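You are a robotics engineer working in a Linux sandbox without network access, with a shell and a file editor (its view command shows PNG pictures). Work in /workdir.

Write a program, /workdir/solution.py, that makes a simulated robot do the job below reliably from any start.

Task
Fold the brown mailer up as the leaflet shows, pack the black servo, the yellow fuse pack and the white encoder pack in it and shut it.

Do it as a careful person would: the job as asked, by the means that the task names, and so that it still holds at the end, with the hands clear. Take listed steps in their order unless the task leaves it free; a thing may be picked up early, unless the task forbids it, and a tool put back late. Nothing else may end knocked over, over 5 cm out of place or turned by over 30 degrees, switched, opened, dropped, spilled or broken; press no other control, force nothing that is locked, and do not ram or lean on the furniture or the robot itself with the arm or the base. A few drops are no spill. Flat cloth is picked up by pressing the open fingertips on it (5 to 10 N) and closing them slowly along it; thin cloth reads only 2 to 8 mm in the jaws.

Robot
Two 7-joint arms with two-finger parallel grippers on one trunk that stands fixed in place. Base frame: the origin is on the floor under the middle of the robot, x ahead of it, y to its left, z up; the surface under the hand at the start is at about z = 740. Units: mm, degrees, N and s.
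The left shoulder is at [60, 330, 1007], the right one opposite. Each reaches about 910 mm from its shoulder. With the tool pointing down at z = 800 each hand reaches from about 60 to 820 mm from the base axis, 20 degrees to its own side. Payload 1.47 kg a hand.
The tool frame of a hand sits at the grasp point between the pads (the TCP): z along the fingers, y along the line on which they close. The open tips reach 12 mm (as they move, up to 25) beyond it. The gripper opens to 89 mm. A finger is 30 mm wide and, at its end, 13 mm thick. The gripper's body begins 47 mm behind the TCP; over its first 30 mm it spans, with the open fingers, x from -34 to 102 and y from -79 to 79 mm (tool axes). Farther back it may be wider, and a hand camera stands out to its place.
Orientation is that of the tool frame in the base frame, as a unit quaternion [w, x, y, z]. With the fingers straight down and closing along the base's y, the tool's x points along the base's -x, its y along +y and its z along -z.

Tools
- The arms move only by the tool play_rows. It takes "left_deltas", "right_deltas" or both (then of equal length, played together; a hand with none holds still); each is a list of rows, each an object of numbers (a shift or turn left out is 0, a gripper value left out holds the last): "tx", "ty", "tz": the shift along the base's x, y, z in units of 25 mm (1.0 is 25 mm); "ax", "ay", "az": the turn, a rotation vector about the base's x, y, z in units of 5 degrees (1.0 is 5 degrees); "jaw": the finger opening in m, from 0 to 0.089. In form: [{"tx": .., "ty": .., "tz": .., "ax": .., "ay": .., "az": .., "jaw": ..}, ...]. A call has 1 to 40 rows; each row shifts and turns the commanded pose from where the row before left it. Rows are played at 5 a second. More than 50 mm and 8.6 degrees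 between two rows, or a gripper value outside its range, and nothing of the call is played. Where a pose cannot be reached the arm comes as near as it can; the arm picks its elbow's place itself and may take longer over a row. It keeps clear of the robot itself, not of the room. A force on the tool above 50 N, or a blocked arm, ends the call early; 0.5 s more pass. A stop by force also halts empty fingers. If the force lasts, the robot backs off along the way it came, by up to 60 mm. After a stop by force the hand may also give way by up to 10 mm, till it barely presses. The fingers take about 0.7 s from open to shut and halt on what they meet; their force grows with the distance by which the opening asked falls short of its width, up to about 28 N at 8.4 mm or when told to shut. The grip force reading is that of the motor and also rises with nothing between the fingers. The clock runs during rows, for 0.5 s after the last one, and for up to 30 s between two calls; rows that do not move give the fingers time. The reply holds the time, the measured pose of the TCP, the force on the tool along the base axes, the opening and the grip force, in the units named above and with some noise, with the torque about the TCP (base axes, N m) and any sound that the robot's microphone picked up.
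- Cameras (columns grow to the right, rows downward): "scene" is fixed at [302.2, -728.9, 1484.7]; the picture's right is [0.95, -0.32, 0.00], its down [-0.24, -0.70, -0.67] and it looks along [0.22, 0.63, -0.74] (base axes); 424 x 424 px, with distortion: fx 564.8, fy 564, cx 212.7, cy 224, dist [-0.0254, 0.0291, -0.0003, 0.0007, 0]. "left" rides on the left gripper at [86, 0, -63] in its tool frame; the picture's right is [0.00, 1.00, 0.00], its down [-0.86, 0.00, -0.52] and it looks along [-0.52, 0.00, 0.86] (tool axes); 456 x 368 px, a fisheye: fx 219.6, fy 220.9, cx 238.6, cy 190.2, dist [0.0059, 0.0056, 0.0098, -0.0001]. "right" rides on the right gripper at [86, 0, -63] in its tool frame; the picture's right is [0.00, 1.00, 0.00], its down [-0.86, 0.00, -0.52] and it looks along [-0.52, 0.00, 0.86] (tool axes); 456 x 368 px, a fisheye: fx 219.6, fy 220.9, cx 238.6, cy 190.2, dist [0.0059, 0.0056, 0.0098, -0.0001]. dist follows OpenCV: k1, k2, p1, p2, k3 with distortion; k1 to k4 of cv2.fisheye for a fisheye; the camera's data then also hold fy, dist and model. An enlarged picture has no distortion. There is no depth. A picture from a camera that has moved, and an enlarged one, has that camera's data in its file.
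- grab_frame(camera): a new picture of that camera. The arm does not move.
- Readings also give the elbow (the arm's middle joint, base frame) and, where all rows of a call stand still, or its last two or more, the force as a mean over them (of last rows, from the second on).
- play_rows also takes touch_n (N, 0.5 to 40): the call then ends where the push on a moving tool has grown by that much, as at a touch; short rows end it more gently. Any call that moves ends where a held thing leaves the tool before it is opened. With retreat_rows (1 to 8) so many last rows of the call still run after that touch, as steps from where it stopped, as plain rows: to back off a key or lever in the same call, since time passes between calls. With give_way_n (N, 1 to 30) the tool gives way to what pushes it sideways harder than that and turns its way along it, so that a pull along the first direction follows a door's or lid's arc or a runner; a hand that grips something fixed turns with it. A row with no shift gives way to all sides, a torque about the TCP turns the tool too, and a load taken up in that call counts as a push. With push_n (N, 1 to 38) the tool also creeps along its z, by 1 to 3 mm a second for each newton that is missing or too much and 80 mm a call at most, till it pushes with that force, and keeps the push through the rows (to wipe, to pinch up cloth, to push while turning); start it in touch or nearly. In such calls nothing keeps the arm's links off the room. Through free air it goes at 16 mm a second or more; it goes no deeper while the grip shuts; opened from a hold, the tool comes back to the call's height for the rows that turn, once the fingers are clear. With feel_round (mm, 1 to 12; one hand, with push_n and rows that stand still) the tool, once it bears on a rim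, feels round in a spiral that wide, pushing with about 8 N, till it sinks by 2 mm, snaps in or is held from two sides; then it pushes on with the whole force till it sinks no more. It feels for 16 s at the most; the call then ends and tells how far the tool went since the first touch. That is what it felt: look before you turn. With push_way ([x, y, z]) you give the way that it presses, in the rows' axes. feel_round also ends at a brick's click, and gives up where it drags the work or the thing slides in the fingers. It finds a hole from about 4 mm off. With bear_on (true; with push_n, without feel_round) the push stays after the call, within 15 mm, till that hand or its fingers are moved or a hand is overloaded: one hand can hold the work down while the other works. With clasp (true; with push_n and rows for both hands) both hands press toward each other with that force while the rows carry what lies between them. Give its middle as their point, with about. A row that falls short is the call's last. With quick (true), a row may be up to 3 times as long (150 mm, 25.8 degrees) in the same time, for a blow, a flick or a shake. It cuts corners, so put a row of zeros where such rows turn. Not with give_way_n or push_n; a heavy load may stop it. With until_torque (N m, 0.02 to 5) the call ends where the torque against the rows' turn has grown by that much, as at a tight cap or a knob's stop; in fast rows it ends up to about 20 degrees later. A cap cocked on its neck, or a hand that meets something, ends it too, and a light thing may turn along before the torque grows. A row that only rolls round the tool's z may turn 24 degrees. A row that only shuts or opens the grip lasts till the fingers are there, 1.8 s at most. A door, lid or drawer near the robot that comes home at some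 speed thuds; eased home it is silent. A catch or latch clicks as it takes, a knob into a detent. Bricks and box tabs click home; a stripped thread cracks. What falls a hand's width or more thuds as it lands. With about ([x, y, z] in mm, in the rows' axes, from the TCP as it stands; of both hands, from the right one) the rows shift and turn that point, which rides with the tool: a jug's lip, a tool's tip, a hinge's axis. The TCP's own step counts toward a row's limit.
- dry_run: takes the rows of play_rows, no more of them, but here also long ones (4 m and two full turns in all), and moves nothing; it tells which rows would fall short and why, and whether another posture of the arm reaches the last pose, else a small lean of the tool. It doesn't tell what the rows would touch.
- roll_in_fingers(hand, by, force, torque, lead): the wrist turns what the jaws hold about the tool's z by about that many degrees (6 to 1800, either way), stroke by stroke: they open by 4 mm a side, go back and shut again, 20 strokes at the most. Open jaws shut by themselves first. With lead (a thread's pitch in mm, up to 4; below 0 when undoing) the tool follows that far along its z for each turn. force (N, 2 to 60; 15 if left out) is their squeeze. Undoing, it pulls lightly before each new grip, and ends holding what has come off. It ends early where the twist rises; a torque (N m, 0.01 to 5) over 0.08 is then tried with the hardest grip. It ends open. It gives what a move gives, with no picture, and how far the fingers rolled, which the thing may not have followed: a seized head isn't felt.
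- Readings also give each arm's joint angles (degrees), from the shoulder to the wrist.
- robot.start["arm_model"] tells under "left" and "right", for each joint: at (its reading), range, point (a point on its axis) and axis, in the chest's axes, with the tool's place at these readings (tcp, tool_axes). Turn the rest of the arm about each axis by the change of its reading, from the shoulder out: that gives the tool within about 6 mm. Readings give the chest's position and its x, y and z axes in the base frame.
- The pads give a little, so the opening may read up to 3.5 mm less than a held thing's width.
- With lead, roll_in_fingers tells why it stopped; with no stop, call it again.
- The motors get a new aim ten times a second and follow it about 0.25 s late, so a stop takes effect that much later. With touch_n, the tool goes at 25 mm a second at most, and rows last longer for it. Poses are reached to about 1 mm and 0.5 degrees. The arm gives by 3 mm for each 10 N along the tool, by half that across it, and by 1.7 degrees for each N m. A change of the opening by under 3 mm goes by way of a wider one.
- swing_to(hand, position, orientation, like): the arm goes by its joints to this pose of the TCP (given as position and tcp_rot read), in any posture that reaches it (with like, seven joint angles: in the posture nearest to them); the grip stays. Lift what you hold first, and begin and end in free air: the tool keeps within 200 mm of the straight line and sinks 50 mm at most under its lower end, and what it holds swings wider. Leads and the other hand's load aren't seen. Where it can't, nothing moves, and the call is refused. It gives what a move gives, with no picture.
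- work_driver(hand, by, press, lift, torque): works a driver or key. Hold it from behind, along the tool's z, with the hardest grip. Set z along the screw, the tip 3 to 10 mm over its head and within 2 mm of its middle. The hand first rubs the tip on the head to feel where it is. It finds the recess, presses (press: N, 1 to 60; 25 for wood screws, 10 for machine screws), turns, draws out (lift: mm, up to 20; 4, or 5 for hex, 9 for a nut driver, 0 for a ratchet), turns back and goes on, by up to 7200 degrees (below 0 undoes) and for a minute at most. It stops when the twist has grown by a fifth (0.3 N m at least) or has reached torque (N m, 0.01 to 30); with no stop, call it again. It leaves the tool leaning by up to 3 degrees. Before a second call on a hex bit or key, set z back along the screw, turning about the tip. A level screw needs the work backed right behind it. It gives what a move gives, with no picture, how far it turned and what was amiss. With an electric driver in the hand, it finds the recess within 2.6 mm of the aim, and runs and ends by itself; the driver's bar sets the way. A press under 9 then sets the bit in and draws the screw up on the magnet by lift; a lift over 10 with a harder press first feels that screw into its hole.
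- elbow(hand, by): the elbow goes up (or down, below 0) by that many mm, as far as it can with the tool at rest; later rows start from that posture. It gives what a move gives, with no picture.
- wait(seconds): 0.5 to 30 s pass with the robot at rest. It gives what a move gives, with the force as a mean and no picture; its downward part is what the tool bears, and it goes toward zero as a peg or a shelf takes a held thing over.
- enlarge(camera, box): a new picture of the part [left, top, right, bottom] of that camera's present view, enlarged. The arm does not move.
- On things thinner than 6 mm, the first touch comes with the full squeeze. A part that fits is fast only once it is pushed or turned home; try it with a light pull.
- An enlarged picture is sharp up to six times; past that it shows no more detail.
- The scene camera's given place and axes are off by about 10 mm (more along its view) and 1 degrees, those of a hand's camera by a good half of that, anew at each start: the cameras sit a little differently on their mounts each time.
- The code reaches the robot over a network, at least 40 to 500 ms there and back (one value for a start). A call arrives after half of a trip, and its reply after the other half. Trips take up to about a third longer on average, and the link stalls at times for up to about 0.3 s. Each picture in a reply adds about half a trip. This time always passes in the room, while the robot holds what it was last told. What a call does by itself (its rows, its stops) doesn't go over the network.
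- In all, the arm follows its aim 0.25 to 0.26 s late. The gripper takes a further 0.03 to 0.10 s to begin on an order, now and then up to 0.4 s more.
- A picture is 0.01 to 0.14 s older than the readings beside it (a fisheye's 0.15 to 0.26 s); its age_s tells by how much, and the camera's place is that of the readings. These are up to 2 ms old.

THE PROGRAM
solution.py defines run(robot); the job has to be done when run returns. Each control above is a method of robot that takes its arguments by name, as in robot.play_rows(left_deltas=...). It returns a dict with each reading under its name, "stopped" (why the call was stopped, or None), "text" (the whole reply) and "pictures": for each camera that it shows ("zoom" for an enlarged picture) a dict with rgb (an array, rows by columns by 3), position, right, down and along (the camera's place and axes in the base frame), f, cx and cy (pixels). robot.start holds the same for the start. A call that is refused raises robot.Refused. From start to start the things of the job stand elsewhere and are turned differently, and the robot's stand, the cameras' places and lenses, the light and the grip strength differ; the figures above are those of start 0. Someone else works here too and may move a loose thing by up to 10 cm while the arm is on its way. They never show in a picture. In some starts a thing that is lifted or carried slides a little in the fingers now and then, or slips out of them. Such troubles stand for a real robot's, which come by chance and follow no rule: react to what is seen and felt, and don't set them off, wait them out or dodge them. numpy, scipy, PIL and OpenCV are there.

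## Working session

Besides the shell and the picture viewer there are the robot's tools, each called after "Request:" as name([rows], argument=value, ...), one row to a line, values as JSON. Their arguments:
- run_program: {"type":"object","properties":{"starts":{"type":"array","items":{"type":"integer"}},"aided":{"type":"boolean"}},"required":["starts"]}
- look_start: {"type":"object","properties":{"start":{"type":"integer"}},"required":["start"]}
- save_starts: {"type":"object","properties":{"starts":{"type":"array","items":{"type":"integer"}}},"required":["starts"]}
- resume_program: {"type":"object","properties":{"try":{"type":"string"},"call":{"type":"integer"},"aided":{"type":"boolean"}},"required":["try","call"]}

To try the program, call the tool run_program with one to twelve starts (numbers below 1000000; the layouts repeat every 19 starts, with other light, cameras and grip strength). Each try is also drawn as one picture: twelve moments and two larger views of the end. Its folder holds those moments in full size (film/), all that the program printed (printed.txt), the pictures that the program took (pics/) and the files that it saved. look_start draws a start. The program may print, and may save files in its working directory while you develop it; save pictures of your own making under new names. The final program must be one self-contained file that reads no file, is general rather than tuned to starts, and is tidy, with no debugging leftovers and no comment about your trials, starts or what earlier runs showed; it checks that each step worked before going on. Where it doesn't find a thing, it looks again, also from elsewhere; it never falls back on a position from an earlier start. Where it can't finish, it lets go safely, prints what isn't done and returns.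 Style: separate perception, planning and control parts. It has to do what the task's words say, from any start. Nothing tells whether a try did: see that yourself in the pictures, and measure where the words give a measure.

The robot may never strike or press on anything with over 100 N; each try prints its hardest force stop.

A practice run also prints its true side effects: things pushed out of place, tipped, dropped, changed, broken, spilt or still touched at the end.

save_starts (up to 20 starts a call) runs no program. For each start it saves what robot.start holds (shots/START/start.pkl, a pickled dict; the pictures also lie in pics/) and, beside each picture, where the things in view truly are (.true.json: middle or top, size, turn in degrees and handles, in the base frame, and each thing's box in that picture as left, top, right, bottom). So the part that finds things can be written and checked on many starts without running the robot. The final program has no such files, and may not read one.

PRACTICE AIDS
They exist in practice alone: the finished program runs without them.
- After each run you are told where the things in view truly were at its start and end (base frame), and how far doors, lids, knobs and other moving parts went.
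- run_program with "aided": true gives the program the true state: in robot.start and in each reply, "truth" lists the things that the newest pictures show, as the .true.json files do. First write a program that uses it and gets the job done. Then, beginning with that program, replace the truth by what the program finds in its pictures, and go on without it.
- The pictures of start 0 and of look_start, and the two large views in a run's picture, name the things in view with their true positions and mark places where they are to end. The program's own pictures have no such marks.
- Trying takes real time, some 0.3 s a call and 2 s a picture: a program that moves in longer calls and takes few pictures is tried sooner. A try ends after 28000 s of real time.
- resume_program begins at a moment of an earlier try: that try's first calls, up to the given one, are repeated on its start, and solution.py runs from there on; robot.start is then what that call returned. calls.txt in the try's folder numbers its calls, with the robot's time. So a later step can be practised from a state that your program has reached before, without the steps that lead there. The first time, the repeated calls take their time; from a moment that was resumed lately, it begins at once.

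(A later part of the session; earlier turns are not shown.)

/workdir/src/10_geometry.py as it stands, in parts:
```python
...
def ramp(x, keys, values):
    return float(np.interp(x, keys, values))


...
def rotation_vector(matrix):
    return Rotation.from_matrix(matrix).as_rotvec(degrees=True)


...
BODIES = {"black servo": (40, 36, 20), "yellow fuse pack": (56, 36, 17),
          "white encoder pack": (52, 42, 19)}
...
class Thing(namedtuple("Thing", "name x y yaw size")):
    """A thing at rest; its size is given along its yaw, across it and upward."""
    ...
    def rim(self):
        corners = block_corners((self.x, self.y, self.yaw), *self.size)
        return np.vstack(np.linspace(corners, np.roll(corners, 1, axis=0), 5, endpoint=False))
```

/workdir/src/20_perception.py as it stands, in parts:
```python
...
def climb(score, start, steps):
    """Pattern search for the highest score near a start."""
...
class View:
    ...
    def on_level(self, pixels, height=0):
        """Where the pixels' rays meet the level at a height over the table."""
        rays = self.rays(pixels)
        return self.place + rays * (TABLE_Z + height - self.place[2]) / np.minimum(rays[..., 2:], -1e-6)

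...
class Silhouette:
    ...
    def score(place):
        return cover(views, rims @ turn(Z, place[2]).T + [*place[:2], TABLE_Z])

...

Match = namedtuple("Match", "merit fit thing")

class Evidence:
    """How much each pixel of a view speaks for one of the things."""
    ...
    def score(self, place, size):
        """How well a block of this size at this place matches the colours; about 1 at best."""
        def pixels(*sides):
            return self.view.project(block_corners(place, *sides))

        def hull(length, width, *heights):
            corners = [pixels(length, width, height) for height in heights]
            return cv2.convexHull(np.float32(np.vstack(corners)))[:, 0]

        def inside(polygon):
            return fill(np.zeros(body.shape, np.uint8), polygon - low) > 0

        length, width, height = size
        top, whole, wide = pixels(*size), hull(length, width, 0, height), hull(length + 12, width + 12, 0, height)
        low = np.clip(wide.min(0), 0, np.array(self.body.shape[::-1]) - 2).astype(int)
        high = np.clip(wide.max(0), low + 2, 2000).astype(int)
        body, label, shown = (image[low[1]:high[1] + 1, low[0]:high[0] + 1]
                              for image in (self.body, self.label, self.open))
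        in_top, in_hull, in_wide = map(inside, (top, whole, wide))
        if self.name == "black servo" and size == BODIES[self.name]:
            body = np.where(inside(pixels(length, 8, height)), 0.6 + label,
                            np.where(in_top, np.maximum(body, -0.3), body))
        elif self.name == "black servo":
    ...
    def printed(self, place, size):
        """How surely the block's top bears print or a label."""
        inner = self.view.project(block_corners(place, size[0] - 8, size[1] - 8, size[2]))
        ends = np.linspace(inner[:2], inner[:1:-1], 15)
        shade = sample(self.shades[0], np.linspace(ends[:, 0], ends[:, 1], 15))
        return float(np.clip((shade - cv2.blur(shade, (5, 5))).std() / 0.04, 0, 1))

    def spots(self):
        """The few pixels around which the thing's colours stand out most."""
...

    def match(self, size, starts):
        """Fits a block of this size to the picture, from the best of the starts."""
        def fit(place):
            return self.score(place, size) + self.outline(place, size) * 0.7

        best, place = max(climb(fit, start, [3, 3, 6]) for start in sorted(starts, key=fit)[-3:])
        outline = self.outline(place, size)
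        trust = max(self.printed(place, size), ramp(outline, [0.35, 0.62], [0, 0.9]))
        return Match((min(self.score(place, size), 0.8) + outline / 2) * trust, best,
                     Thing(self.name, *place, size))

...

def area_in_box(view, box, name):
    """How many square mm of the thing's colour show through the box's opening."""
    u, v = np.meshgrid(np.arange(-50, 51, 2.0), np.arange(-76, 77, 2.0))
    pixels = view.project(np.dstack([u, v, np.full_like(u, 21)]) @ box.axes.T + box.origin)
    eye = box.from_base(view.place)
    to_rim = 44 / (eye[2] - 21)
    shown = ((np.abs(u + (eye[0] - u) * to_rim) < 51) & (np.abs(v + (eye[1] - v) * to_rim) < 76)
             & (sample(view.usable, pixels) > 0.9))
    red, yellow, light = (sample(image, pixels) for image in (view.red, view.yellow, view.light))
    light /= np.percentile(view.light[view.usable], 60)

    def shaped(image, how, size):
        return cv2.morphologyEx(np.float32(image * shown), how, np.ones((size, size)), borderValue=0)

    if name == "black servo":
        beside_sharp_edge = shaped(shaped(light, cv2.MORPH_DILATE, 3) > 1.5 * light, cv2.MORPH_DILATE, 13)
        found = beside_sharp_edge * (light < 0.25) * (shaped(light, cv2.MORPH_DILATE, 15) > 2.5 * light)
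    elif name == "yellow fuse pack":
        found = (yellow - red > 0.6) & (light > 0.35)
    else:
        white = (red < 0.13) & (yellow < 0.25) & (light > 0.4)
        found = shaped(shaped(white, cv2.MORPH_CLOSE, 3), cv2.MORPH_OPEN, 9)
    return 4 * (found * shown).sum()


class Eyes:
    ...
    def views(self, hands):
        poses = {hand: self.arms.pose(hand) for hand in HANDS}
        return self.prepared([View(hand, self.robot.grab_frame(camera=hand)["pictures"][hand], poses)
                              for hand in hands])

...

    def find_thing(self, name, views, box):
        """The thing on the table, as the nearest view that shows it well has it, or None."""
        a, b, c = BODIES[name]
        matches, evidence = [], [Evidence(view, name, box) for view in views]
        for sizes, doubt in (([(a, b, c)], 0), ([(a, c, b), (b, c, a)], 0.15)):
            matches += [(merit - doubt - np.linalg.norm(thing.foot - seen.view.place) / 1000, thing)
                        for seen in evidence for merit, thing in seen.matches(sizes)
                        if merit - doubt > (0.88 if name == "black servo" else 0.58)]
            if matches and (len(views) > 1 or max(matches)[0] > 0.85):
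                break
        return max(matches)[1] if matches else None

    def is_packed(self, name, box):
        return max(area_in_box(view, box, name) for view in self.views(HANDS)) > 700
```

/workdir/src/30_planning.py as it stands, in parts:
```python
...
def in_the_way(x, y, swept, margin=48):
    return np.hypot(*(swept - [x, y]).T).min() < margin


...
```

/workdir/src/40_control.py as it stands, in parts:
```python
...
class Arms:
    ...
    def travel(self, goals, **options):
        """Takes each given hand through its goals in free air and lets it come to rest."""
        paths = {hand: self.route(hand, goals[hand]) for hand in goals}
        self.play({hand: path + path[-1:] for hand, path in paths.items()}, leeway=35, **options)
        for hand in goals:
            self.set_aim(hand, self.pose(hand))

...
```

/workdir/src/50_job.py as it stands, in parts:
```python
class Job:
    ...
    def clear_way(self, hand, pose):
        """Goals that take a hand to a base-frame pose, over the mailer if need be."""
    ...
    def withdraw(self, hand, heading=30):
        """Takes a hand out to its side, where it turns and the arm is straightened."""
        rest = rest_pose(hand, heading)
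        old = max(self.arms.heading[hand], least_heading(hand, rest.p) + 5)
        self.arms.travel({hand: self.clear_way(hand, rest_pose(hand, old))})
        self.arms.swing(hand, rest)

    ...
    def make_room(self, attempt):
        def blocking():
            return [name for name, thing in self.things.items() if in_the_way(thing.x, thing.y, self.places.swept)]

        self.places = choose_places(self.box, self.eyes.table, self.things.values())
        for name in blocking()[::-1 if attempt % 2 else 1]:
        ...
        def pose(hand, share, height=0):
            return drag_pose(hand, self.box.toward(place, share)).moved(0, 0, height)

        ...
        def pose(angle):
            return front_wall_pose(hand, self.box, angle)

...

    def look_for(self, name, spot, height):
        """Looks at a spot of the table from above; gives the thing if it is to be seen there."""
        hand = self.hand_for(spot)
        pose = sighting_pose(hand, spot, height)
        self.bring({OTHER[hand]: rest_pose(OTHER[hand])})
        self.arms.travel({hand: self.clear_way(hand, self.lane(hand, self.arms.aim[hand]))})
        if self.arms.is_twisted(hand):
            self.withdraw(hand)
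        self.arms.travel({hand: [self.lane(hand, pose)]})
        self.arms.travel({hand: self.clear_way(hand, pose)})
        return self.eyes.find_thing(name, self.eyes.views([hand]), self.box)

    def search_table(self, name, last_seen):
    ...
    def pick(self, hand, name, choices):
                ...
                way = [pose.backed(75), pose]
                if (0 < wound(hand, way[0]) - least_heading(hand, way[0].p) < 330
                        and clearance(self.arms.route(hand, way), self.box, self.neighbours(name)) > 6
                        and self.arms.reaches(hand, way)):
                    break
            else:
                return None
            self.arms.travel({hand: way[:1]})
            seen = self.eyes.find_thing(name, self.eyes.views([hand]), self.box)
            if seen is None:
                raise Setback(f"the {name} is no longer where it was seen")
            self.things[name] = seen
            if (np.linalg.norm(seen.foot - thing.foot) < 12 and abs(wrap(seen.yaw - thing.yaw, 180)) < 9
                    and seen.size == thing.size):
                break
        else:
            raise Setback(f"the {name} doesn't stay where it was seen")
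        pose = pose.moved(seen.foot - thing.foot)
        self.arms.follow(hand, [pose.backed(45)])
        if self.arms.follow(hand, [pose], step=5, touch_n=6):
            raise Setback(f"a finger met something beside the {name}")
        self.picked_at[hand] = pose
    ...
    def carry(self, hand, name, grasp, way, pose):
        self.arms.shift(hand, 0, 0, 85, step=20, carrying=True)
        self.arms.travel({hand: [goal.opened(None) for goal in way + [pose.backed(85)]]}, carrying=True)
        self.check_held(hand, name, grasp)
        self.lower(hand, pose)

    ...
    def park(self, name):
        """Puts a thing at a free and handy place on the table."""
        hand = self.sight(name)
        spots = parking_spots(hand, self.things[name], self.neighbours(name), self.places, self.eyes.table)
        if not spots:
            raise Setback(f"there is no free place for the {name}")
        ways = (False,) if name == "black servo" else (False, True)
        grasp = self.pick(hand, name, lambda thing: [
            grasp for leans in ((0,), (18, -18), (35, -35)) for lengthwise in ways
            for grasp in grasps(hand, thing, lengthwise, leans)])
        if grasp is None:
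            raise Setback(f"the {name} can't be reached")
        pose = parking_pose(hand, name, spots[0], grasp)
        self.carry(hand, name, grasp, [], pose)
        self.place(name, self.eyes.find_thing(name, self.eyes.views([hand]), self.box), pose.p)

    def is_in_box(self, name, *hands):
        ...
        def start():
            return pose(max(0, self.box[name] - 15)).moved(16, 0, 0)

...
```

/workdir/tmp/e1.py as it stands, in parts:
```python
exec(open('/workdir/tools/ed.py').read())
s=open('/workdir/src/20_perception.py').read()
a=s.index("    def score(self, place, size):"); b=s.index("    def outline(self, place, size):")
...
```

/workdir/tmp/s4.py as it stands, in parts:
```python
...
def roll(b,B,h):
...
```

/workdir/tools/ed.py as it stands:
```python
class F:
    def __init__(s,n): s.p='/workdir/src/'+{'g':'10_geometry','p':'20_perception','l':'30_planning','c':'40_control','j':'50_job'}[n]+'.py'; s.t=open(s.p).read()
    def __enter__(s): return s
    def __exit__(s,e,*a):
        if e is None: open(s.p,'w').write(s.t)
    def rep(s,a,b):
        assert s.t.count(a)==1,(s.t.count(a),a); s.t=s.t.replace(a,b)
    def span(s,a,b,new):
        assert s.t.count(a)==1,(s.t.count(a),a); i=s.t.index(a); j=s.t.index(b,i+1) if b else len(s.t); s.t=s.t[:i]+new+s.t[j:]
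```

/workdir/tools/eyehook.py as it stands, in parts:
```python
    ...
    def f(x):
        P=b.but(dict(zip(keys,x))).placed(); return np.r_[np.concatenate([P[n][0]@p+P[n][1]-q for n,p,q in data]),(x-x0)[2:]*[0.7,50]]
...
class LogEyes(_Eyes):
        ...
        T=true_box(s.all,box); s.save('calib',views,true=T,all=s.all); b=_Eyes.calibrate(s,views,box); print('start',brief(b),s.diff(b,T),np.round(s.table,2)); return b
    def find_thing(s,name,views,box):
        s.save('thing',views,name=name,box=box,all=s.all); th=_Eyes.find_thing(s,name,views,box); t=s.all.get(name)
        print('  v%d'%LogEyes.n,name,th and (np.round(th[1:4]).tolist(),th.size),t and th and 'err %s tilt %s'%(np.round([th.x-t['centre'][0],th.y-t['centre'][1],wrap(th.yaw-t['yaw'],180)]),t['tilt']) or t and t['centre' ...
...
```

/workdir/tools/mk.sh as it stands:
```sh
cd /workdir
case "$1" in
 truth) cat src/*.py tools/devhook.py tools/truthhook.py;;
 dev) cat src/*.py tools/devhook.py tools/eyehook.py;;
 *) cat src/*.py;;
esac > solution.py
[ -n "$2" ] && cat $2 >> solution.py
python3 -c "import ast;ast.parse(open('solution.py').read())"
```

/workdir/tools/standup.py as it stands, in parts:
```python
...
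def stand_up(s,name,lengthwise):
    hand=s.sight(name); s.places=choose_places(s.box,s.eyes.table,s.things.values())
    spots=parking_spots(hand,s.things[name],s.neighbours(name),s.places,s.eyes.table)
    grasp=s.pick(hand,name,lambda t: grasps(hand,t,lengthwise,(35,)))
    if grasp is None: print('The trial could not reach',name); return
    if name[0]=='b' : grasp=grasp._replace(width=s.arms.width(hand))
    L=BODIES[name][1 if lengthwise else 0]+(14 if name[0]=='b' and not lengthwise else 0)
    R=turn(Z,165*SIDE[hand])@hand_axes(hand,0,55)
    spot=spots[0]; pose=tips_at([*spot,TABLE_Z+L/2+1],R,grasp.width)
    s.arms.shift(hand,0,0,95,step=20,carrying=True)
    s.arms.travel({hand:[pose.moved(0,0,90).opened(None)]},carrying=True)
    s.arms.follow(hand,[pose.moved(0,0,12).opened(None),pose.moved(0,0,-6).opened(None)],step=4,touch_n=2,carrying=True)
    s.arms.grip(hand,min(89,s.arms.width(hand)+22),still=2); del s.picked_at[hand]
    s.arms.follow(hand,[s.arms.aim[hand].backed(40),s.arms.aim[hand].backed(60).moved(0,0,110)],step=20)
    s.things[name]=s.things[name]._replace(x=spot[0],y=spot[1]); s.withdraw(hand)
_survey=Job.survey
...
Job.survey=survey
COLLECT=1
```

```bash
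cd /workdir; cat > tmp/e2.py <<'E'
exec(open('/workdir/tools/ed.py').read())
s=open('/workdir/src/20_perception.py').read()
a=s.index("    def match(self, size, starts):"); b=s.index("def area_in_box")
s=s[:a]+'''    def match(self, size, starts, favour=0.0):
        """Fits a block of this size from the best of the starts; lying flat is the likelier pose."""
        def fit(place):
            return self.score(place, size) + self.outline(place, size) * 0.7

        best, place = max(climb(fit, start, [3, 3, 6]) for start in sorted(starts, key=fit)[-3:])
        outline = self.outline(place, size)
        trust = max(self.printed(place, size), ramp(outline, [0.35, 0.62], [0, 0.9]))
        merit = (min(self.score(place, size), 0.8) + outline / 2) * trust
        favour -= 0.1 * (size != BODIES[self.name])
        return Match(merit + favour, best + favour, Thing(self.name, *place, size), self.view)

    def matches(self, expected):
        """Fits the thing at each of the spots and where it is expected; once handled, it may be on edge."""
        a, b, c = BODIES[self.name]
        sizes, shifts = [(a, b, c)], np.arange(-12, 13, 6)
        if expected:
            sizes += [(a, c, b), (b, c, a)]
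            yield self.match(expected.size, [(expected.x, expected.y, expected.yaw)], favour=0.1)
        for spot, size in itertools.product(self.spots(), sizes):
            x, y, _ = self.view.on_level(spot, 0.7 * size[2])
            yield self.match(size, itertools.product(x + shifts, y + shifts, range(0, 180, 15)))


'''+s[b:]
s=s.replace('"merit fit thing")','"merit fit thing view")')
a=s.index("    def find_thing(self, name, views, box):"); b=s.index("    def is_packed(")
s=s[:a]+'''    def find_thing(self, name, views, box, expected=None):
        """The thing on the table, as the nearest view that shows it well has it, or None."""
        matches = [match for view in views for match in Evidence(view, name, box).matches(expected)
                   if match.merit > (0.88 if name == "black servo" else 0.58)]
        if not matches:
            return None
        surest = max(matches, key=lambda m: m.merit - np.linalg.norm(m.thing.foot - m.view.place) / 1000)
        rivals = [m for m in matches
                  if m.view is surest.view and np.linalg.norm(m.thing.foot - surest.thing.foot) < 30]
        return max(rivals, key=lambda m: m.fit).thing

'''+s[b:]
s=s.replace('''        top, whole, wide = pixels(*size), hull(length, width, 0, height), hull(length + 12, width + 12, 0, height)
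''','''        top, whole = pixels(*size), hull(length, width, 0, height)
        wide = hull(length + 12, width + 12, 0, height)
''')
open('/workdir/src/20_perception.py','w').write(s)
with F('j') as f:
    f.rep('''        def blocking():
            return [name for name, thing in self.things.items() if in_the_way(thing.x, thing.y, self.places.swept)]
''','''        def blocking():
            return [thing.name for thing in self.things.values()
                    if in_the_way(thing.x, thing.y, self.places.swept)]
''')
    f.rep('''    def look_for(self, name, spot, height):''','''    def glance(self, hand, name):
        return self.eyes.find_thing(name, self.eyes.views([hand]), self.box, self.things.get(name))

    def look_for(self, name, spot, height):''')
    f.rep('''        self.arms.travel({hand: self.clear_way(hand, pose)})
        return self.eyes.find_thing(name, self.eyes.views([hand]), self.box)
''','''        self.arms.travel({hand: self.clear_way(hand, pose)})
        return self.glance(hand, name)
''')
    f.rep('''            seen = self.eyes.find_thing(name, self.eyes.views([hand]), self.box)
''','''            seen = self.glance(hand, name)
''')
    f.rep('''                    and seen.size == thing.size):''','''                    and np.allclose(seen.size, thing.size, atol=5)):''')
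    f.rep('''        self.place(name, self.eyes.find_thing(name, self.eyes.views([hand]), self.box), pose.p)
''','''        thing, (x, y) = self.things[name], spots[0]
        self.things[name] = thing._replace(x=x, y=y, yaw=thing.yaw + rotation_vector(pose.R @ grasp.pose.R.T)[2])
        self.place(name, self.glance(hand, name), pose.p)
''')
E
python3 tmp/e2.py
sed -i 's/def find_thing(s,name,views,box):/def find_thing(s,name,views,box,expected=None):/; s/th=_Eyes.find_thing(s,name,views,box);/th=_Eyes.find_thing(s,name,views,box,expected);/' tools/eyehook.py
sed -i 's/^COLLECT=1/COLLECT=0/' tools/standup.py
python3 - <<'E'
p='/workdir/tools/standup.py'; s=open(p).read()
s=s.replace("    s.things[name]=s.things[name]._replace(x=spot[0],y=spot[1]); s.withdraw(hand)","    s.things[name]=s.things[name]._replace(x=spot[0]+15,y=spot[1]-10); s.withdraw(hand)")
s=s.replace("""    spot=spots[0];""","""    spot=[q for q in spots if q[0]>520][0];""")
open(p,'w').write(s)
E
cat src/*.py | awk 'length>112' ; sed -n '/def park/,/def is_in_box/p' src/50_job.py
```

```text
        self.things[name] = thing._replace(x=x, y=y, yaw=thing.yaw + rotation_vector(pose.R @ grasp.pose.R.T)[2])
    def park(self, name):
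        """Puts a thing at a free and handy place on the table."""
        hand = self.sight(name)
        spots = parking_spots(hand, self.things[name], self.neighbours(name), self.places, self.eyes.table)
        if not spots:
            raise Setback(f"there is no free place for the {name}")
        ways = (False,) if name == "black servo" else (False, True)
        grasp = self.pick(hand, name, lambda thing: [
            grasp for leans in ((0,), (18, -18), (35, -35)) for lengthwise in ways
            for grasp in grasps(hand, thing, lengthwise, leans)])
        if grasp is None:
            raise Setback(f"the {name} can't be reached")
        pose = parking_pose(hand, name, spots[0], grasp)
        self.carry(hand, name, grasp, [], pose)
        thing, (x, y) = self.things[name], spots[0]
        self.things[name] = thing._replace(x=x, y=y, yaw=thing.yaw + rotation_vector(pose.R @ grasp.pose.R.T)[2])
        self.place(name, self.glance(hand, name), pose.p)

    def is_in_box(self, name, *hands):
```

```bash
cd /workdir; cat > tmp/e3.py <<'E'
exec(open('/workdir/tools/ed.py').read())
with F('g') as f:
    f.rep('''        return np.vstack(np.linspace(corners, np.roll(corners, 1, axis=0), 5, endpoint=False))
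''','''        return np.vstack(np.linspace(corners, np.roll(corners, 1, axis=0), 5, endpoint=False))

    def carried(self, start, end):
        """The thing, once a hand has taken it at one pose and set it down at another."""
        spin = end.R @ start.R.T
        x, y, _ = end.p + spin @ (self.foot - start.p)
        return self._replace(x=x, y=y, yaw=self.yaw + rotation_vector(spin)[2])
''')
with F('j') as f:
    f.rep('''        self.carry(hand, name, grasp, [], pose)
        thing, (x, y) = self.things[name], spots[0]
        self.things[name] = thing._replace(x=x, y=y, yaw=thing.yaw + rotation_vector(pose.R @ grasp.pose.R.T)[2])
''','''        self.carry(hand, name, grasp, [], pose)
        self.things[name] = self.things[name].carried(grasp.pose, pose)
''')
E
python3 tmp/e3.py; sh tools/mk.sh dev tools/standup.py
```

```text
(no output)
```

Request:
run_program(starts=[11,3,14,26,40,42], aided=true)

```text
start 11: the program ran to its end; ended at 886 s after 414 calls; force stops 0; side effects: none; picture: runs/066_start11/film.png
truly, at the start (base frame, mm): brown mailer middle [412.0, -31.0, 741.0], turned -97.0 degrees; black servo middle [370.0, 215.0, 750.0], turned 97.0 degrees; brown mailer inside top [416.0, -32.0, 743.0], turned -97.0 degrees; yellow fuse pack middle [469.0, 246.0, 748.0], turned 25.0 degrees; white encoder pack middle [479.0, -317.0, 749.0], turned 18.0 degrees; brown mailer left inner wall middle [436.0, 156.0, 741.0], turned to 0.0 degrees (shut 90.0, open 0.0); brown mailer left wall top middle [432.0, 122.0, 741.0], turned to 0.0 degrees (shut 90.0, open 0.0); brown mailer left back ear middle [512.0, 67.0, 741.0], turned to 0.0 degrees (shut 90.0, open 0.0); brown mailer left outer wall middle [427.0, 88.0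, 741.0], turned to -0.0 degrees (shut 90.0, open 0.0); brown mailer left lid wing middle [598.0, 46.0, 741.0], turned to 0.0 degrees (shut 90.0, open 0.0); brown mailer left front ear middle [340.0, 89.0, 741.0], turned to -0.0 degrees (shut 90.0, open 0.0); brown mailer right back ear middle [484.0, -151.0, 741.0], turned to 0.0 degrees (shut 90.0, open 0.0); brown mailer right outer wall middle [396.0, -150.0, 741.0], turned to -0.0 degrees (shut 90.0, open 0.0); brown mailer right wall top middle [392.0, -185.0, 741.0], turned to 0.0 degrees (shut 90.0, open 0.0); brown mailer right inner wall middle [388.0, -219.0, 741.0], turned to 0.0 degrees (shut 90.0, open 0.0); brown mailer back wall middle [499.0, -43.0, 741.0], turned to -0.0 degrees (shut 90.0, open 0.0)
truly, at the end (base frame, mm): brown mailer middle [453.0, -18.0, 741.0], turned -90.0 degrees; black servo middle [458.0, -53.0, 763.0], turned 180.0 degrees; brown mailer inside top [457.0, -18.0, 743.0], turned -90.0 degrees; yellow fuse pack middle [479.0, 20.0, 771.0], turned -102.0 degrees; white encoder pack middle [561.0, -300.0, 766.0], turned -80.0 degrees; brown mailer right lid wing middle [515.0, -118.0, 860.0], turned to 0.2 degrees (shut 90.0, open 0.0); brown mailer tuck flap middle [518.0, -18.0, 942.0], turned to -0.2 degrees (shut 90.0, open 0.0); brown mailer right wall top middle [452.0, -103.0, 805.0], turned to 80.9 degrees (shut 90.0, open 0.0); brown mailer left lid wing middle [515.0, 82.0, 860.0], turned to 0.1 degrees (shut 90.0, open 0.0); brown mailer lid middle [515.0, -18.0, 859.0], turned to 1.2 degrees (shut 90.0, open 0.0); brown mailer right outer wall middle [452.0, -107.0, 773.0], turned to 89.6 degrees (shut 90.0, open 0.0); brown mailer right inner wall middle [452.0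, -99.0, 775.0], turned to 98.3 degrees (shut 90.0, open 0.0); brown mailer left wall top middle [453.0, 67.0, 805.0], turned to 80.7 degrees (shut 90.0, open 0.0); brown mailer back wall middle [511.0, -18.0, 773.0], turned to 86.5 degrees (shut 90.0, open 0.0); brown mailer left outer wall middle [453.0, 70.0, 773.0], turned to 89.6 degrees (shut 90.0, open 0.0); brown mailer left front ear middle [419.0, 67.0, 773.0], turned to 89.5 degrees (shut 90.0, open 0.0)
truly, parts that move: brown mailer left inner wall turns from 90 (shut) to 0 (open) degrees: 0 at the start, -0.4 to 109.8 on the way, 98.6 at the end; brown mailer left wall top turns from 90 (shut) to 0 (open) degrees: 0 at the start, -0.3 to 98 on the way, 80.7 at the end; brown mailer left back ear turns from 90 (shut) to 0 (open) degrees: 0 at the start, -1.4 to 167.7 on the way, 89.5 at the end; brown mailer left outer wall turns from 90 (shut) to 0 (open) degrees: -0 at the start, -0 to 90.6 on the way, 89.6 at the end; brown mailer left lid wing turns from 90 (shut) to 0 (open) degrees: 0 at the start, 0 to 0.1 on the way, 0.1 at the end; brown mailer left front ear turns from 90 (shut) to 0 (open) degrees: -0 at the start, -27.9 to 164.1 on the way, 89.5 at the end; brown mailer right back ear turns from 90 (shut) to 0 (open) degrees: 0 at the start, 0 to 158.5 on the way, 89.5 at the end; brown mailer right outer wall turns from 90 (shut) to 0 (open) degrees: -0 at the start, -0.1 to 90.4 on the way, 89.6 at the end
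Setback while trying to pack the white encoder pack: the white encoder pack is no longer where it was seen
Setback while trying to pack the white encoder pack: the white encoder pack is no longer where it was seen
Setback while trying to pack the white encoder pack: the white encoder pack is no longer where it was seen
Setback while trying to pack the white encoder pack: the white encoder pack is no longer where it was seen
Stopped: couldn't pack the white encoder pack. Not done: pack the white encoder pack; fold the left lid wing in; fold the right lid wing in; bend the tuck flap; shut the

start 3: the program ran to its end; ended at 1010 s after 436 calls; force stops 0; side effects: none; picture: runs/066_start3/film.png
truly, at the start (base frame, mm): brown mailer middle [464.0, -23.0, 741.0], turned -121.0 degrees; black servo middle [431.0, 192.0, 750.0], turned 79.0 degrees; brown mailer inside top [467.0, -25.0, 743.0], turned -121.0 degrees; yellow fuse pack middle [533.0, 248.0, 748.0], turned -68.0 degrees; white encoder pack middle [472.0, -480.0, 749.0], turned 12.0 degrees; brown mailer left front ear middle [445.0, 116.0, 741.0], turned to -0.0 degrees (shut 90.0, open 0.0); brown mailer left outer wall middle [525.0, 80.0, 741.0], turned to -0.0 degrees (shut 90.0, open 0.0); brown mailer left wall top middle [543.0, 110.0, 741.0], turned to 0.0 degrees (shut 90.0, open 0.0); brown mailer left inner wall middle [560.0, 140.0, 741.0], turned to 0.0 degrees (shut 90.0, open 0.0); brown mailer front wall middle [388.0, 22.0, 741.0], turned to 0.0 degrees (shut 90.0, open 0.0); brown mailer right inner wall middle [367.0, -186.0, 741.0], turned to 0.0 degrees (shut 90.0, open 0.0); brown mailer right wall top middle [385.0, -156.0, 741.0], turned to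 0.0 degrees (shut 90.0, open 0.0); brown mailer left back ear middle [594.0, 27.0, 741.0], turned to 0.0 degrees (shut 90.0, open 0.0); brown mailer right outer wall middle [402.0, -126.0, 741.0], turned to -0.0 degrees (shut 90.0, open 0.0); brown mailer right back ear middle [482.0, -162.0, 741.0], turned to 0.0 degrees (shut 90.0, open 0.0); brown mailer back wall middle [540.0, -68.0, 741.0], turned to -0.0 degrees (shut 90.0, open 0.0)
truly, at the end (base frame, mm): brown mailer middle [450.0, -22.0, 741.0], turned -91.0 degrees; black servo middle [447.0, -64.0, 767.0], turned 176.0 degrees; brown mailer inside top [454.0, -22.0, 743.0], turned -91.0 degrees; yellow fuse pack middle [477.0, 6.0, 751.0], turned -91.0 degrees; white encoder pack middle [564.0, -318.0, 766.0], turned 26.0 degrees; brown mailer right lid wing middle [511.0, -123.0, 860.0], turned to 0.2 degrees (shut 90.0, open 0.0); brown mailer tuck flap middle [517.0, -23.0, 942.0], turned to 0.1 degrees (shut 90.0, open 0.0); brown mailer left lid wing middle [514.0, 77.0, 860.0], turned to 0.1 degrees (shut 90.0, open 0.0); brown mailer right wall top middle [448.0, -107.0, 805.0], turned to 85.0 degrees (shut 90.0, open 0.0); brown mailer lid middle [513.0, -23.0, 859.0], turned to 1.1 degrees (shut 90.0, open 0.0); brown mailer right outer wall middle [448.0, -110.0, 773.0], turned to 89.5 degrees (shut 90.0, open 0.0); brown mailer right inner wall middle [448.0, -103.0, 774.0], turned to 94.3 degrees (shut 90.0, open 0.0); brown mailer left wall top middle [451.0, 63.0, 805.0], turned to 85.5 degrees (shut 90.0, open 0.0); brown mailer left outer wall middle [451.0, 67.0, 773.0], turned to 89.5 degrees (shut 90.0, open 0.0); brown mailer left front ear middle [417.0, 64.0, 773.0], turned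 to 89.5 degrees (shut 90.0, open 0.0); brown mailer left inner wall middle [451.0, 60.0, 774.0], turned to 93.9 degrees (shut 90.0, open 0.0)
truly, parts that move: brown mailer left front ear turns from 90 (shut) to 0 (open) degrees: -0 at the start, -25.7 to 168.1 on the way, 89.5 at the end; brown mailer left outer wall turns from 90 (shut) to 0 (open) degrees: -0 at the start, -0 to 90.7 on the way, 89.5 at the end; brown mailer left wall top turns from 90 (shut) to 0 (open) degrees: 0 at the start, -0.2 to 98.1 on the way, 85.5 at the end; brown mailer left inner wall turns from 90 (shut) to 0 (open) degrees: 0 at the start, 0 to 109 on the way, 93.9 at the end; brown mailer front wall turns from 90 (shut) to 0 (open) degrees: 0 at the start, 0 to 145.8 on the way, 85.9 at the end; brown mailer right inner wall turns from 90 (shut) to 0 (open) degrees: 0 at the start, -0.2 to 109.1 on the way, 94.3 at the end; brown mailer right wall top turns from 90 (shut) to 0 (open) degrees: 0 at the start, 0 to 98.8 on the way, 85 at the end; brown mailer left back ear turns from 90 (shut) to 0 (open) degrees: 0 at the start, -1.4 to 164 on the way, 89.5 at the end
Setback while trying to pack the white encoder pack: the white encoder pack is no longer where it was seen
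Setback while trying to pack the white encoder pack: the white encoder pack is no longer where it was seen
Setback while trying to pack the white encoder pack: the white encoder pack is no longer where it was seen
Setback while trying to pack the white encoder pack: the white encoder pack is no longer where it was seen
Stopped: couldn't pack the white encoder pack. Not done: pack the white encoder pack; fold the left lid wing in; fold the right lid wing in; bend the tuck flap; shut the

start 14: the program ran to its end; ended at 880 s after 401 calls; force stops 0; side effects: none; picture: runs/066_start14/film.png
truly, at the start (base frame, mm): brown mailer middle [421.0, -145.0, 741.0], turned -71.0 degrees; black servo middle [416.0, 158.0, 750.0], turned -179.0 degrees; brown mailer inside top [425.0, -143.0, 743.0], turned -71.0 degrees; yellow fuse pack middle [335.0, 174.0, 748.0], turned 59.0 degrees; white encoder pack middle [438.0, -420.0, 749.0], turned -81.0 degrees; brown mailer left back ear middle [468.0, -13.0, 741.0], turned to 0.0 degrees (shut 90.0, open 0.0); brown mailer left inner wall middle [361.0, 34.0, 741.0], turned to 0.0 degrees (shut 90.0, open 0.0); brown mailer left wall top middle [372.0, 2.0, 741.0], turned to 0.0 degrees (shut 90.0, open 0.0); brown mailer left lid wing middle [555.0, 6.0, 741.0], turned to 0.0 degrees (shut 90.0, open 0.0); brown mailer left outer wall middle [383.0, -31.0, 741.0], turned to -0.0 degrees (shut 90.0, open 0.0); brown mailer right inner wall middle [482.0, -324.0, 741.0], turned to 0.0 degrees (shut 90.0, open 0.0); brown mailer right wall top middle [471.0, -291.0, 741.0], turned to 0.0 degrees (shut 90.0, open 0.0); brown mailer right front ear middle [375.0, -277.0, 741.0], turned to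 -0.0 degrees (shut 90.0, open 0.0); brown mailer right outer wall middle [460.0, -258.0, 741.0], turned to -0.0 degrees (shut 90.0, open 0.0); brown mailer right back ear middle [539.0, -221.0, 741.0], turned to 0.0 degrees (shut 90.0, open 0.0); brown mailer back wall middle [505.0, -116.0, 741.0], turned to -0.0 degrees (shut 90.0, open 0.0)
truly, at the end (base frame, mm): brown mailer middle [459.0, -16.0, 741.0], turned -90.0 degrees; black servo middle [563.0, 274.0, 764.0], turned -106.0 degrees; brown mailer inside top [463.0, -16.0, 743.0], turned -90.0 degrees; yellow fuse pack middle [545.0, 379.0, 758.0], turned 74.0 degrees; white encoder pack middle [603.0, -300.0, 761.0], turned -75.0 degrees; brown mailer tuck flap middle [526.0, -16.0, 942.0], turned to 0.3 degrees (shut 90.0, open 0.0); brown mailer left lid wing middle [521.0, 85.0, 860.0], turned to 0.1 degrees (shut 90.0, open 0.0); brown mailer right lid wing middle [523.0, -116.0, 860.0], turned to 0.2 degrees (shut 90.0, open 0.0); brown mailer right wall top middle [460.0, -101.0, 805.0], turned to 88.6 degrees (shut 90.0, open 0.0); brown mailer lid middle [522.0, -16.0, 859.0], turned to 1.2 degrees (shut 90.0, open 0.0); brown mailer right outer wall middle [460.0, -105.0, 773.0], turned to 89.5 degrees (shut 90.0, open 0.0); brown mailer right inner wall middle [460.0, -98.0, 774.0], turned to 90.8 degrees (shut 90.0, open 0.0); brown mailer left wall top middle [458.0, 69.0, 805.0], turned to 82.4 degrees (shut 90.0, open 0.0); brown mailer right back ear middle [493.0, -101.0, 773.0], turned to 89.5 degrees (shut 90.0, open 0.0); brown mailer front wall middle [401.0, -17.0, 773.0], turned to 87.5 degrees (shut 90.0, open 0.0); brown mailer left back ear middle [492.0, 69.0, 773.0], turned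 to 89.5 degrees (shut 90.0, open 0.0)
truly, parts that move: brown mailer left back ear turns from 90 (shut) to 0 (open) degrees: 0 at the start, -0.9 to 163.6 on the way, 89.5 at the end; brown mailer left inner wall turns from 90 (shut) to 0 (open) degrees: 0 at the start, 0 to 109 on the way, 97 at the end; brown mailer left wall top turns from 90 (shut) to 0 (open) degrees: 0 at the start, -0.2 to 98.2 on the way, 82.4 at the end; brown mailer left lid wing turns from 90 (shut) to 0 (open) degrees: 0 at the start, 0 to 0.2 on the way, 0.1 at the end; brown mailer left outer wall turns from 90 (shut) to 0 (open) degrees: -0 at the start, -0.1 to 90.5 on the way, 89.6 at the end; brown mailer right inner wall turns from 90 (shut) to 0 (open) degrees: 0 at the start, 0 to 108.4 on the way, 90.8 at the end; brown mailer right wall top turns from 90 (shut) to 0 (open) degrees: 0 at the start, 0 to 98.8 on the way, 88.6 at the end; brown mailer right front ear turns from 90 (shut) to 0 (open) degrees: -0 at the start, -35.1 to 166.9 on the way, 89.5 at the end
The attempt to raise the front wall didn't take.
The attempt to roll the right side in didn't take.
The attempt to roll the right side in didn't take.
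The attempt to roll the right side in didn't take.
The attempt to roll the right side in didn't take.
Stopped: couldn't roll the right side in. Not done: roll the right side in; pack the black servo; pack the yellow fuse pack; pack the white encoder pack; fold the left li

start 26: the program ran to its end; ended at 847 s after 389 calls; force stops 0; side effects: none; picture: runs/066_start26/film.png
truly, at the start (base frame, mm): brown mailer middle [554.0, -49.0, 741.0], turned -102.0 degrees; black servo middle [540.0, 223.0, 750.0], turned -98.0 degrees; brown mailer inside top [558.0, -50.0, 743.0], turned -102.0 degrees; yellow fuse pack middle [662.0, 222.0, 748.0], turned 168.0 degrees; white encoder pack middle [507.0, -340.0, 749.0], turned -96.0 degrees; brown mailer right back ear middle [616.0, -174.0, 741.0], turned to 0.0 degrees (shut 90.0, open 0.0); brown mailer right inner wall middle [515.0, -234.0, 741.0], turned to 0.0 degrees (shut 90.0, open 0.0); brown mailer right wall top middle [522.0, -201.0, 741.0], turned to 0.0 degrees (shut 90.0, open 0.0); brown mailer right lid wing middle [705.0, -183.0, 741.0], turned to 0.0 degrees (shut 90.0, open 0.0); brown mailer right outer wall middle [529.0, -166.0, 741.0], turned to -0.0 degrees (shut 90.0, open 0.0); brown mailer back wall middle [640.0, -67.0, 741.0], turned to -0.0 degrees (shut 90.0, open 0.0); brown mailer right front ear middle [447.0, -139.0, 741.0], turned to -0.0 degrees (shut 90.0, open 0.0); brown mailer lid middle [725.0, -85.0, 741.0], turned to -0.0 degrees (shut 90.0, open 0.0); brown mailer left front ear middle [492.0, 76.0, 741.0], turned to -0.0 degrees (shut 90.0, open 0.0); brown mailer left inner wall middle [593.0, 136.0, 741.0], turned to 0.0 degrees (shut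 90.0, open 0.0); brown mailer left wall top middle [586.0, 103.0, 741.0], turned to 0.0 degrees (shut 90.0, open 0.0)
truly, at the end (base frame, mm): brown mailer middle [526.0, -21.0, 741.0], turned -88.0 degrees; black servo middle [534.0, -58.0, 763.0], turned -178.0 degrees; brown mailer inside top [530.0, -21.0, 743.0], turned -88.0 degrees; yellow fuse pack middle [555.0, 12.0, 751.0], turned 92.0 degrees; white encoder pack middle [607.0, -318.0, 766.0], turned 108.0 degrees; brown mailer right lid wing middle [592.0, -120.0, 860.0], turned to 0.2 degrees (shut 90.0, open 0.0); brown mailer tuck flap middle [592.0, -19.0, 942.0], turned to -0.2 degrees (shut 90.0, open 0.0); brown mailer right wall top middle [529.0, -107.0, 805.0], turned to 82.9 degrees (shut 90.0, open 0.0); brown mailer lid middle [589.0, -19.0, 859.0], turned to 1.2 degrees (shut 90.0, open 0.0); brown mailer left lid wing middle [585.0, 81.0, 860.0], turned to 0.1 degrees (shut 90.0, open 0.0); brown mailer right outer wall middle [529.0, -110.0, 773.0], turned to 89.6 degrees (shut 90.0, open 0.0); brown mailer right inner wall middle [529.0, -103.0, 774.0], turned to 96.4 degrees (shut 90.0, open 0.0); brown mailer left wall top middle [523.0, 64.0, 805.0], turned to 82.9 degrees (shut 90.0, open 0.0); brown mailer left front ear middle [490.0, 63.0, 773.0], turned to 89.5 degrees (shut 90.0, open 0.0); brown mailer back wall middle [585.0, -20.0, 773.0], turned to 86.6 degrees (shut 90.0, open 0.0); brown mailer left outer wall middle [523.0, 67.0, 773.0], turned to 89.6 degrees (shut 90.0, open 0.0)
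truly, parts that move: brown mailer right back ear turns from 90 (shut) to 0 (open) degrees: 0 at the start, -1.4 to 162.1 on the way, 89.5 at the end; brown mailer right inner wall turns from 90 (shut) to 0 (open) degrees: 0 at the start, -0.4 to 109.3 on the way, 96.4 at the end; brown mailer right wall top turns from 90 (shut) to 0 (open) degrees: 0 at the start, -0.2 to 98.6 on the way, 82.9 at the end; brown mailer right lid wing turns from 90 (shut) to 0 (open) degrees: 0 at the start, 0 to 0.2 on the way, 0.2 at the end; brown mailer right outer wall turns from 90 (shut) to 0 (open) degrees: -0 at the start, -0 to 90.5 on the way, 89.6 at the end; brown mailer back wall turns from 90 (shut) to 0 (open) degrees: -0 at the start, -0 to 87.7 on the way, 86.6 at the end; brown mailer right front ear turns from 90 (shut) to 0 (open) degrees: -0 at the start, -25.4 to 163 on the way, 89.5 at the end; brown mailer lid turns from 90 (shut) to 0 (open) degrees: -0 at the start, -0.4 to 7.2 on the way, 1.2 at the end
The trial could not reach
Setback while trying to pack the white encoder pack: the white encoder pack is no longer where it was seen
Setback while trying to pack the white encoder pack: the white encoder pack is no longer where it was seen
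Setback while trying to pack the white encoder pack: the white encoder pack is no longer where it was seen
Setback while trying to pack the white encoder pack: the white encoder pack is no longer where it was seen
Stopped: couldn't pack the white encoder pack. Not done: pack the white encoder pack; fold the left lid wing in; fold the right lid wing in; bend the tuck flap; shut the

start 40: the program ran to its end; ended at 972 s after 433 calls; force stops 2, the hardest at 50 N; side effects: none; picture: runs/066_start40/film.png
truly, at the start (base frame, mm): brown mailer middle [370.0, 71.0, 741.0], turned -95.0 degrees; black servo middle [630.0, 319.0, 750.0], turned 90.0 degrees; brown mailer inside top [374.0, 71.0, 743.0], turned -95.0 degrees; yellow fuse pack middle [548.0, 302.0, 748.0], turned 38.0 degrees; white encoder pack middle [505.0, -306.0, 749.0], turned -89.0 degrees; brown mailer left inner wall middle [387.0, 260.0, 741.0], turned to 0.0 degrees (shut 90.0, open 0.0); brown mailer left wall top middle [384.0, 226.0, 741.0], turned to 0.0 degrees (shut 90.0, open 0.0); brown mailer right back ear middle [446.0, -46.0, 741.0], turned to 0.0 degrees (shut 90.0, open 0.0); brown mailer left outer wall middle [381.0, 191.0, 741.0], turned to -0.0 degrees (shut 90.0, open 0.0); brown mailer right inner wall middle [352.0, -117.0, 741.0], turned to 0.0 degrees (shut 90.0, open 0.0); brown mailer right wall top middle [355.0, -83.0, 741.0], turned to 0.0 degrees (shut 90.0, open 0.0); brown mailer right outer wall middle [358.0, -48.0, 741.0], turned to -0.0 degrees (shut 90.0, open 0.0); brown mailer left back ear middle [466.0, 173.0, 741.0], turned to 0.0 degrees (shut 90.0, open 0.0); brown mailer right lid wing middle [534.0, -45.0, 741.0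], turned to 0.0 degrees (shut 90.0, open 0.0); brown mailer left front ear middle [294.0, 189.0, 741.0], turned to -0.0 degrees (shut 90.0, open 0.0); brown mailer left lid wing middle [553.0, 155.0, 741.0], turned to 0.0 degrees (shut 90.0, open 0.0)
truly, at the end (base frame, mm): brown mailer middle [461.0, -23.0, 741.0], turned -90.0 degrees; black servo middle [459.0, -62.0, 767.0], turned 178.0 degrees; brown mailer inside top [465.0, -23.0, 743.0], turned -90.0 degrees; yellow fuse pack middle [490.0, 5.0, 761.0], turned -90.0 degrees; white encoder pack middle [562.0, -298.0, 761.0], turned -75.0 degrees; brown mailer right lid wing middle [523.0, -123.0, 860.0], turned to 0.2 degrees (shut 90.0, open 0.0); brown mailer tuck flap middle [526.0, -23.0, 942.0], turned to 0.1 degrees (shut 90.0, open 0.0); brown mailer right wall top middle [461.0, -108.0, 805.0], turned to 85.0 degrees (shut 90.0, open 0.0); brown mailer lid middle [523.0, -23.0, 859.0], turned to 1.2 degrees (shut 90.0, open 0.0); brown mailer left lid wing middle [522.0, 78.0, 860.0], turned to 0.1 degrees (shut 90.0, open 0.0); brown mailer right outer wall middle [461.0, -111.0, 773.0], turned to 89.5 degrees (shut 90.0, open 0.0); brown mailer right inner wall middle [461.0, -104.0, 774.0], turned to 94.3 degrees (shut 90.0, open 0.0); brown mailer left wall top middle [461.0, 62.0, 805.0], turned to 86.3 degrees (shut 90.0, open 0.0); brown mailer back wall middle [519.0, -23.0, 773.0], turned to 86.8 degrees (shut 90.0, open 0.0); brown mailer left outer wall middle [461.0, 66.0, 773.0], turned to 89.5 degrees (shut 90.0, open 0.0); brown mailer left front ear middle [427.0, 62.0, 773.0], turned to 89.5 degrees (shut 90.0, open 0.0)
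truly, parts that move: brown mailer left inner wall turns from 90 (shut) to 0 (open) degrees: 0 at the start, 0 to 109.1 on the way, 93 at the end; brown mailer left wall top turns from 90 (shut) to 0 (open) degrees: 0 at the start, -0.2 to 98.2 on the way, 86.3 at the end; brown mailer right back ear turns from 90 (shut) to 0 (open) degrees: 0 at the start, 0 to 160 on the way, 89.5 at the end; brown mailer left outer wall turns from 90 (shut) to 0 (open) degrees: -0 at the start, -0.1 to 90.6 on the way, 89.5 at the end; brown mailer right inner wall turns from 90 (shut) to 0 (open) degrees: 0 at the start, -0.1 to 109 on the way, 94.3 at the end; brown mailer right wall top turns from 90 (shut) to 0 (open) degrees: 0 at the start, 0 to 97.8 on the way, 85 at the end; brown mailer right outer wall turns from 90 (shut) to 0 (open) degrees: -0 at the start, -0.1 to 90.4 on the way, 89.5 at the end; brown mailer left back ear turns from 90 (shut) to 0 (open) degrees: 0 at the start, -1.4 to 160 on the way, 89.5 at the end
Setback while trying to crease the back wall: stopped in row 10 (left hand): the force on the tool passed its limit at 50 N (the readings are from after the stop); the co
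Setback while trying to fold the left ears in: stopped in row 5 (left hand): the force on the tool passed its limit at 50 N (the readings are from after the stop); the co
Setback while trying to pack the white encoder pack: the white encoder pack is no longer where it was seen
Setback while trying to pack the white encoder pack: the white encoder pack is no longer where it was seen
Setback while trying to pack the white encoder pack: the white encoder pack is no longer where it was seen
Setback while trying to pack the white encoder pack: the white encoder pack is no longer where it was seen
Stopped: couldn't pack the white encoder pack. Not done: pack the white encoder pack; fold the left lid wing in; fold the right lid wing in; bend the tuck flap; shut the

start 42: the program ran to its end; ended at 1108 s after 480 calls; force stops 0; side effects: none; picture: runs/066_start42/film.png
truly, at the start (base frame, mm): brown mailer middle [559.0, -42.0, 741.0], turned -124.0 degrees; black servo middle [548.0, 271.0, 750.0], turned 51.0 degrees; brown mailer inside top [562.0, -44.0, 743.0], turned -124.0 degrees; yellow fuse pack middle [459.0, 298.0, 748.0], turned 174.0 degrees; white encoder pack middle [555.0, -302.0, 749.0], turned 59.0 degrees; brown mailer right inner wall middle [453.0, -199.0, 741.0], turned to 0.0 degrees (shut 90.0, open 0.0); brown mailer right wall top middle [472.0, -170.0, 741.0], turned to 0.0 degrees (shut 90.0, open 0.0); brown mailer right outer wall middle [491.0, -142.0, 741.0], turned to -0.0 degrees (shut 90.0, open 0.0); brown mailer right front ear middle [425.0, -85.0, 741.0], turned to -0.0 degrees (shut 90.0, open 0.0); brown mailer right back ear middle [569.0, -182.0, 741.0], turned to 0.0 degrees (shut 90.0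, open 0.0); brown mailer front wall middle [486.0, 7.0, 741.0], turned to 0.0 degrees (shut 90.0, open 0.0); brown mailer left front ear middle [548.0, 97.0, 741.0], turned to -0.0 degrees (shut 90.0, open 0.0); brown mailer back wall middle [632.0, -91.0, 741.0], turned to -0.0 degrees (shut 90.0, open 0.0); brown mailer right lid wing middle [647.0, -223.0, 741.0], turned to 0.0 degrees (shut 90.0, open 0.0); brown mailer left wall top middle [645.0, 86.0, 741.0], turned to 0.0 degrees (shut 90.0, open 0.0); brown mailer left outer wall middle [626.0, 57.0, 741.0], turned to -0.0 degrees (shut 90.0, open 0.0)
truly, at the end (base frame, mm): brown mailer middle [476.0, -19.0, 741.0], turned -94.0 degrees; black servo middle [473.0, -56.0, 753.0], turned -6.0 degrees; brown mailer inside top [480.0, -19.0, 743.0], turned -94.0 degrees; yellow fuse pack middle [504.0, 7.0, 761.0], turned 85.0 degrees; white encoder pack middle [565.0, -318.0, 761.0], turned -75.0 degrees; brown mailer right lid wing middle [532.0, -124.0, 860.0], turned to 0.3 degrees (shut 90.0, open 0.0); brown mailer tuck flap middle [545.0, -24.0, 942.0], turned to 0.2 degrees (shut 90.0, open 0.0); brown mailer right wall top middle [469.0, -104.0, 805.0], turned to 81.8 degrees (shut 90.0, open 0.0); brown mailer lid middle [540.0, -24.0, 859.0], turned to 1.1 degrees (shut 90.0, open 0.0); brown mailer right back ear middle [503.0, -106.0, 774.0], turned to 89.5 degrees (shut 90.0, open 0.0); brown mailer left lid wing middle [548.0, 76.0, 859.0], turned to 0.1 degrees (shut 90.0, open 0.0); brown mailer right outer wall middle [469.0, -107.0, 773.0], turned to 89.6 degrees (shut 90.0, open 0.0); brown mailer right inner wall middle [469.0, -100.0, 774.0], turned to 97.5 degrees (shut 90.0, open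 0.0); brown mailer left wall top middle [482.0, 66.0, 805.0], turned to 85.6 degrees (shut 90.0, open 0.0); brown mailer back wall middle [534.0, -23.0, 773.0], turned to 85.4 degrees (shut 90.0, open 0.0); brown mailer left front ear middle [448.0, 69.0, 774.0], turned to 89.5 degrees (shut 90.0, open 0.0)
truly, parts that move: brown mailer right inner wall turns from 90 (shut) to 0 (open) degrees: 0 at the start, -0.1 to 109.2 on the way, 97.5 at the end; brown mailer right wall top turns from 90 (shut) to 0 (open) degrees: 0 at the start, 0 to 93.6 on the way, 81.8 at the end; brown mailer right outer wall turns from 90 (shut) to 0 (open) degrees: -0 at the start, -0.1 to 90.5 on the way, 89.6 at the end; brown mailer right front ear turns from 90 (shut) to 0 (open) degrees: -0 at the start, -20.2 to 162.6 on the way, 89.5 at the end; brown mailer right back ear turns from 90 (shut) to 0 (open) degrees: 0 at the start, 0 to 160 on the way, 89.5 at the end; brown mailer front wall turns from 90 (shut) to 0 (open) degrees: 0 at the start, 0 to 143.8 on the way, 84.7 at the end; brown mailer left front ear turns from 90 (shut) to 0 (open) degrees: -0 at the start, -20.2 to 169 on the way, 89.5 at the end; brown mailer back wall turns from 90 (shut) to 0 (open) degrees: -0 at the start, -0 to 88.1 on the way, 85.4 at the end
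The attempt to roll the right side in didn't take.
Setback while trying to pack the yellow fuse pack: stopped in row 30 (left hand): the held thing left the tool; the commanded pose is now the measured one
Setback while trying to pack the white encoder pack: the white encoder pack is no longer where it was seen
Setback while trying to pack the white encoder pack: the white encoder pack is no longer where it was seen
Setback while trying to pack the white encoder pack: the white encoder pack is no longer where it was seen
Setback while trying to pack the white encoder pack: the white encoder pack is no longer where it was seen
Stopped: couldn't pack the white encoder pack. Not done: pack the white encoder pack; fold the left lid wing in; fold the right lid wing in; bend the tuck flap; shut the
```

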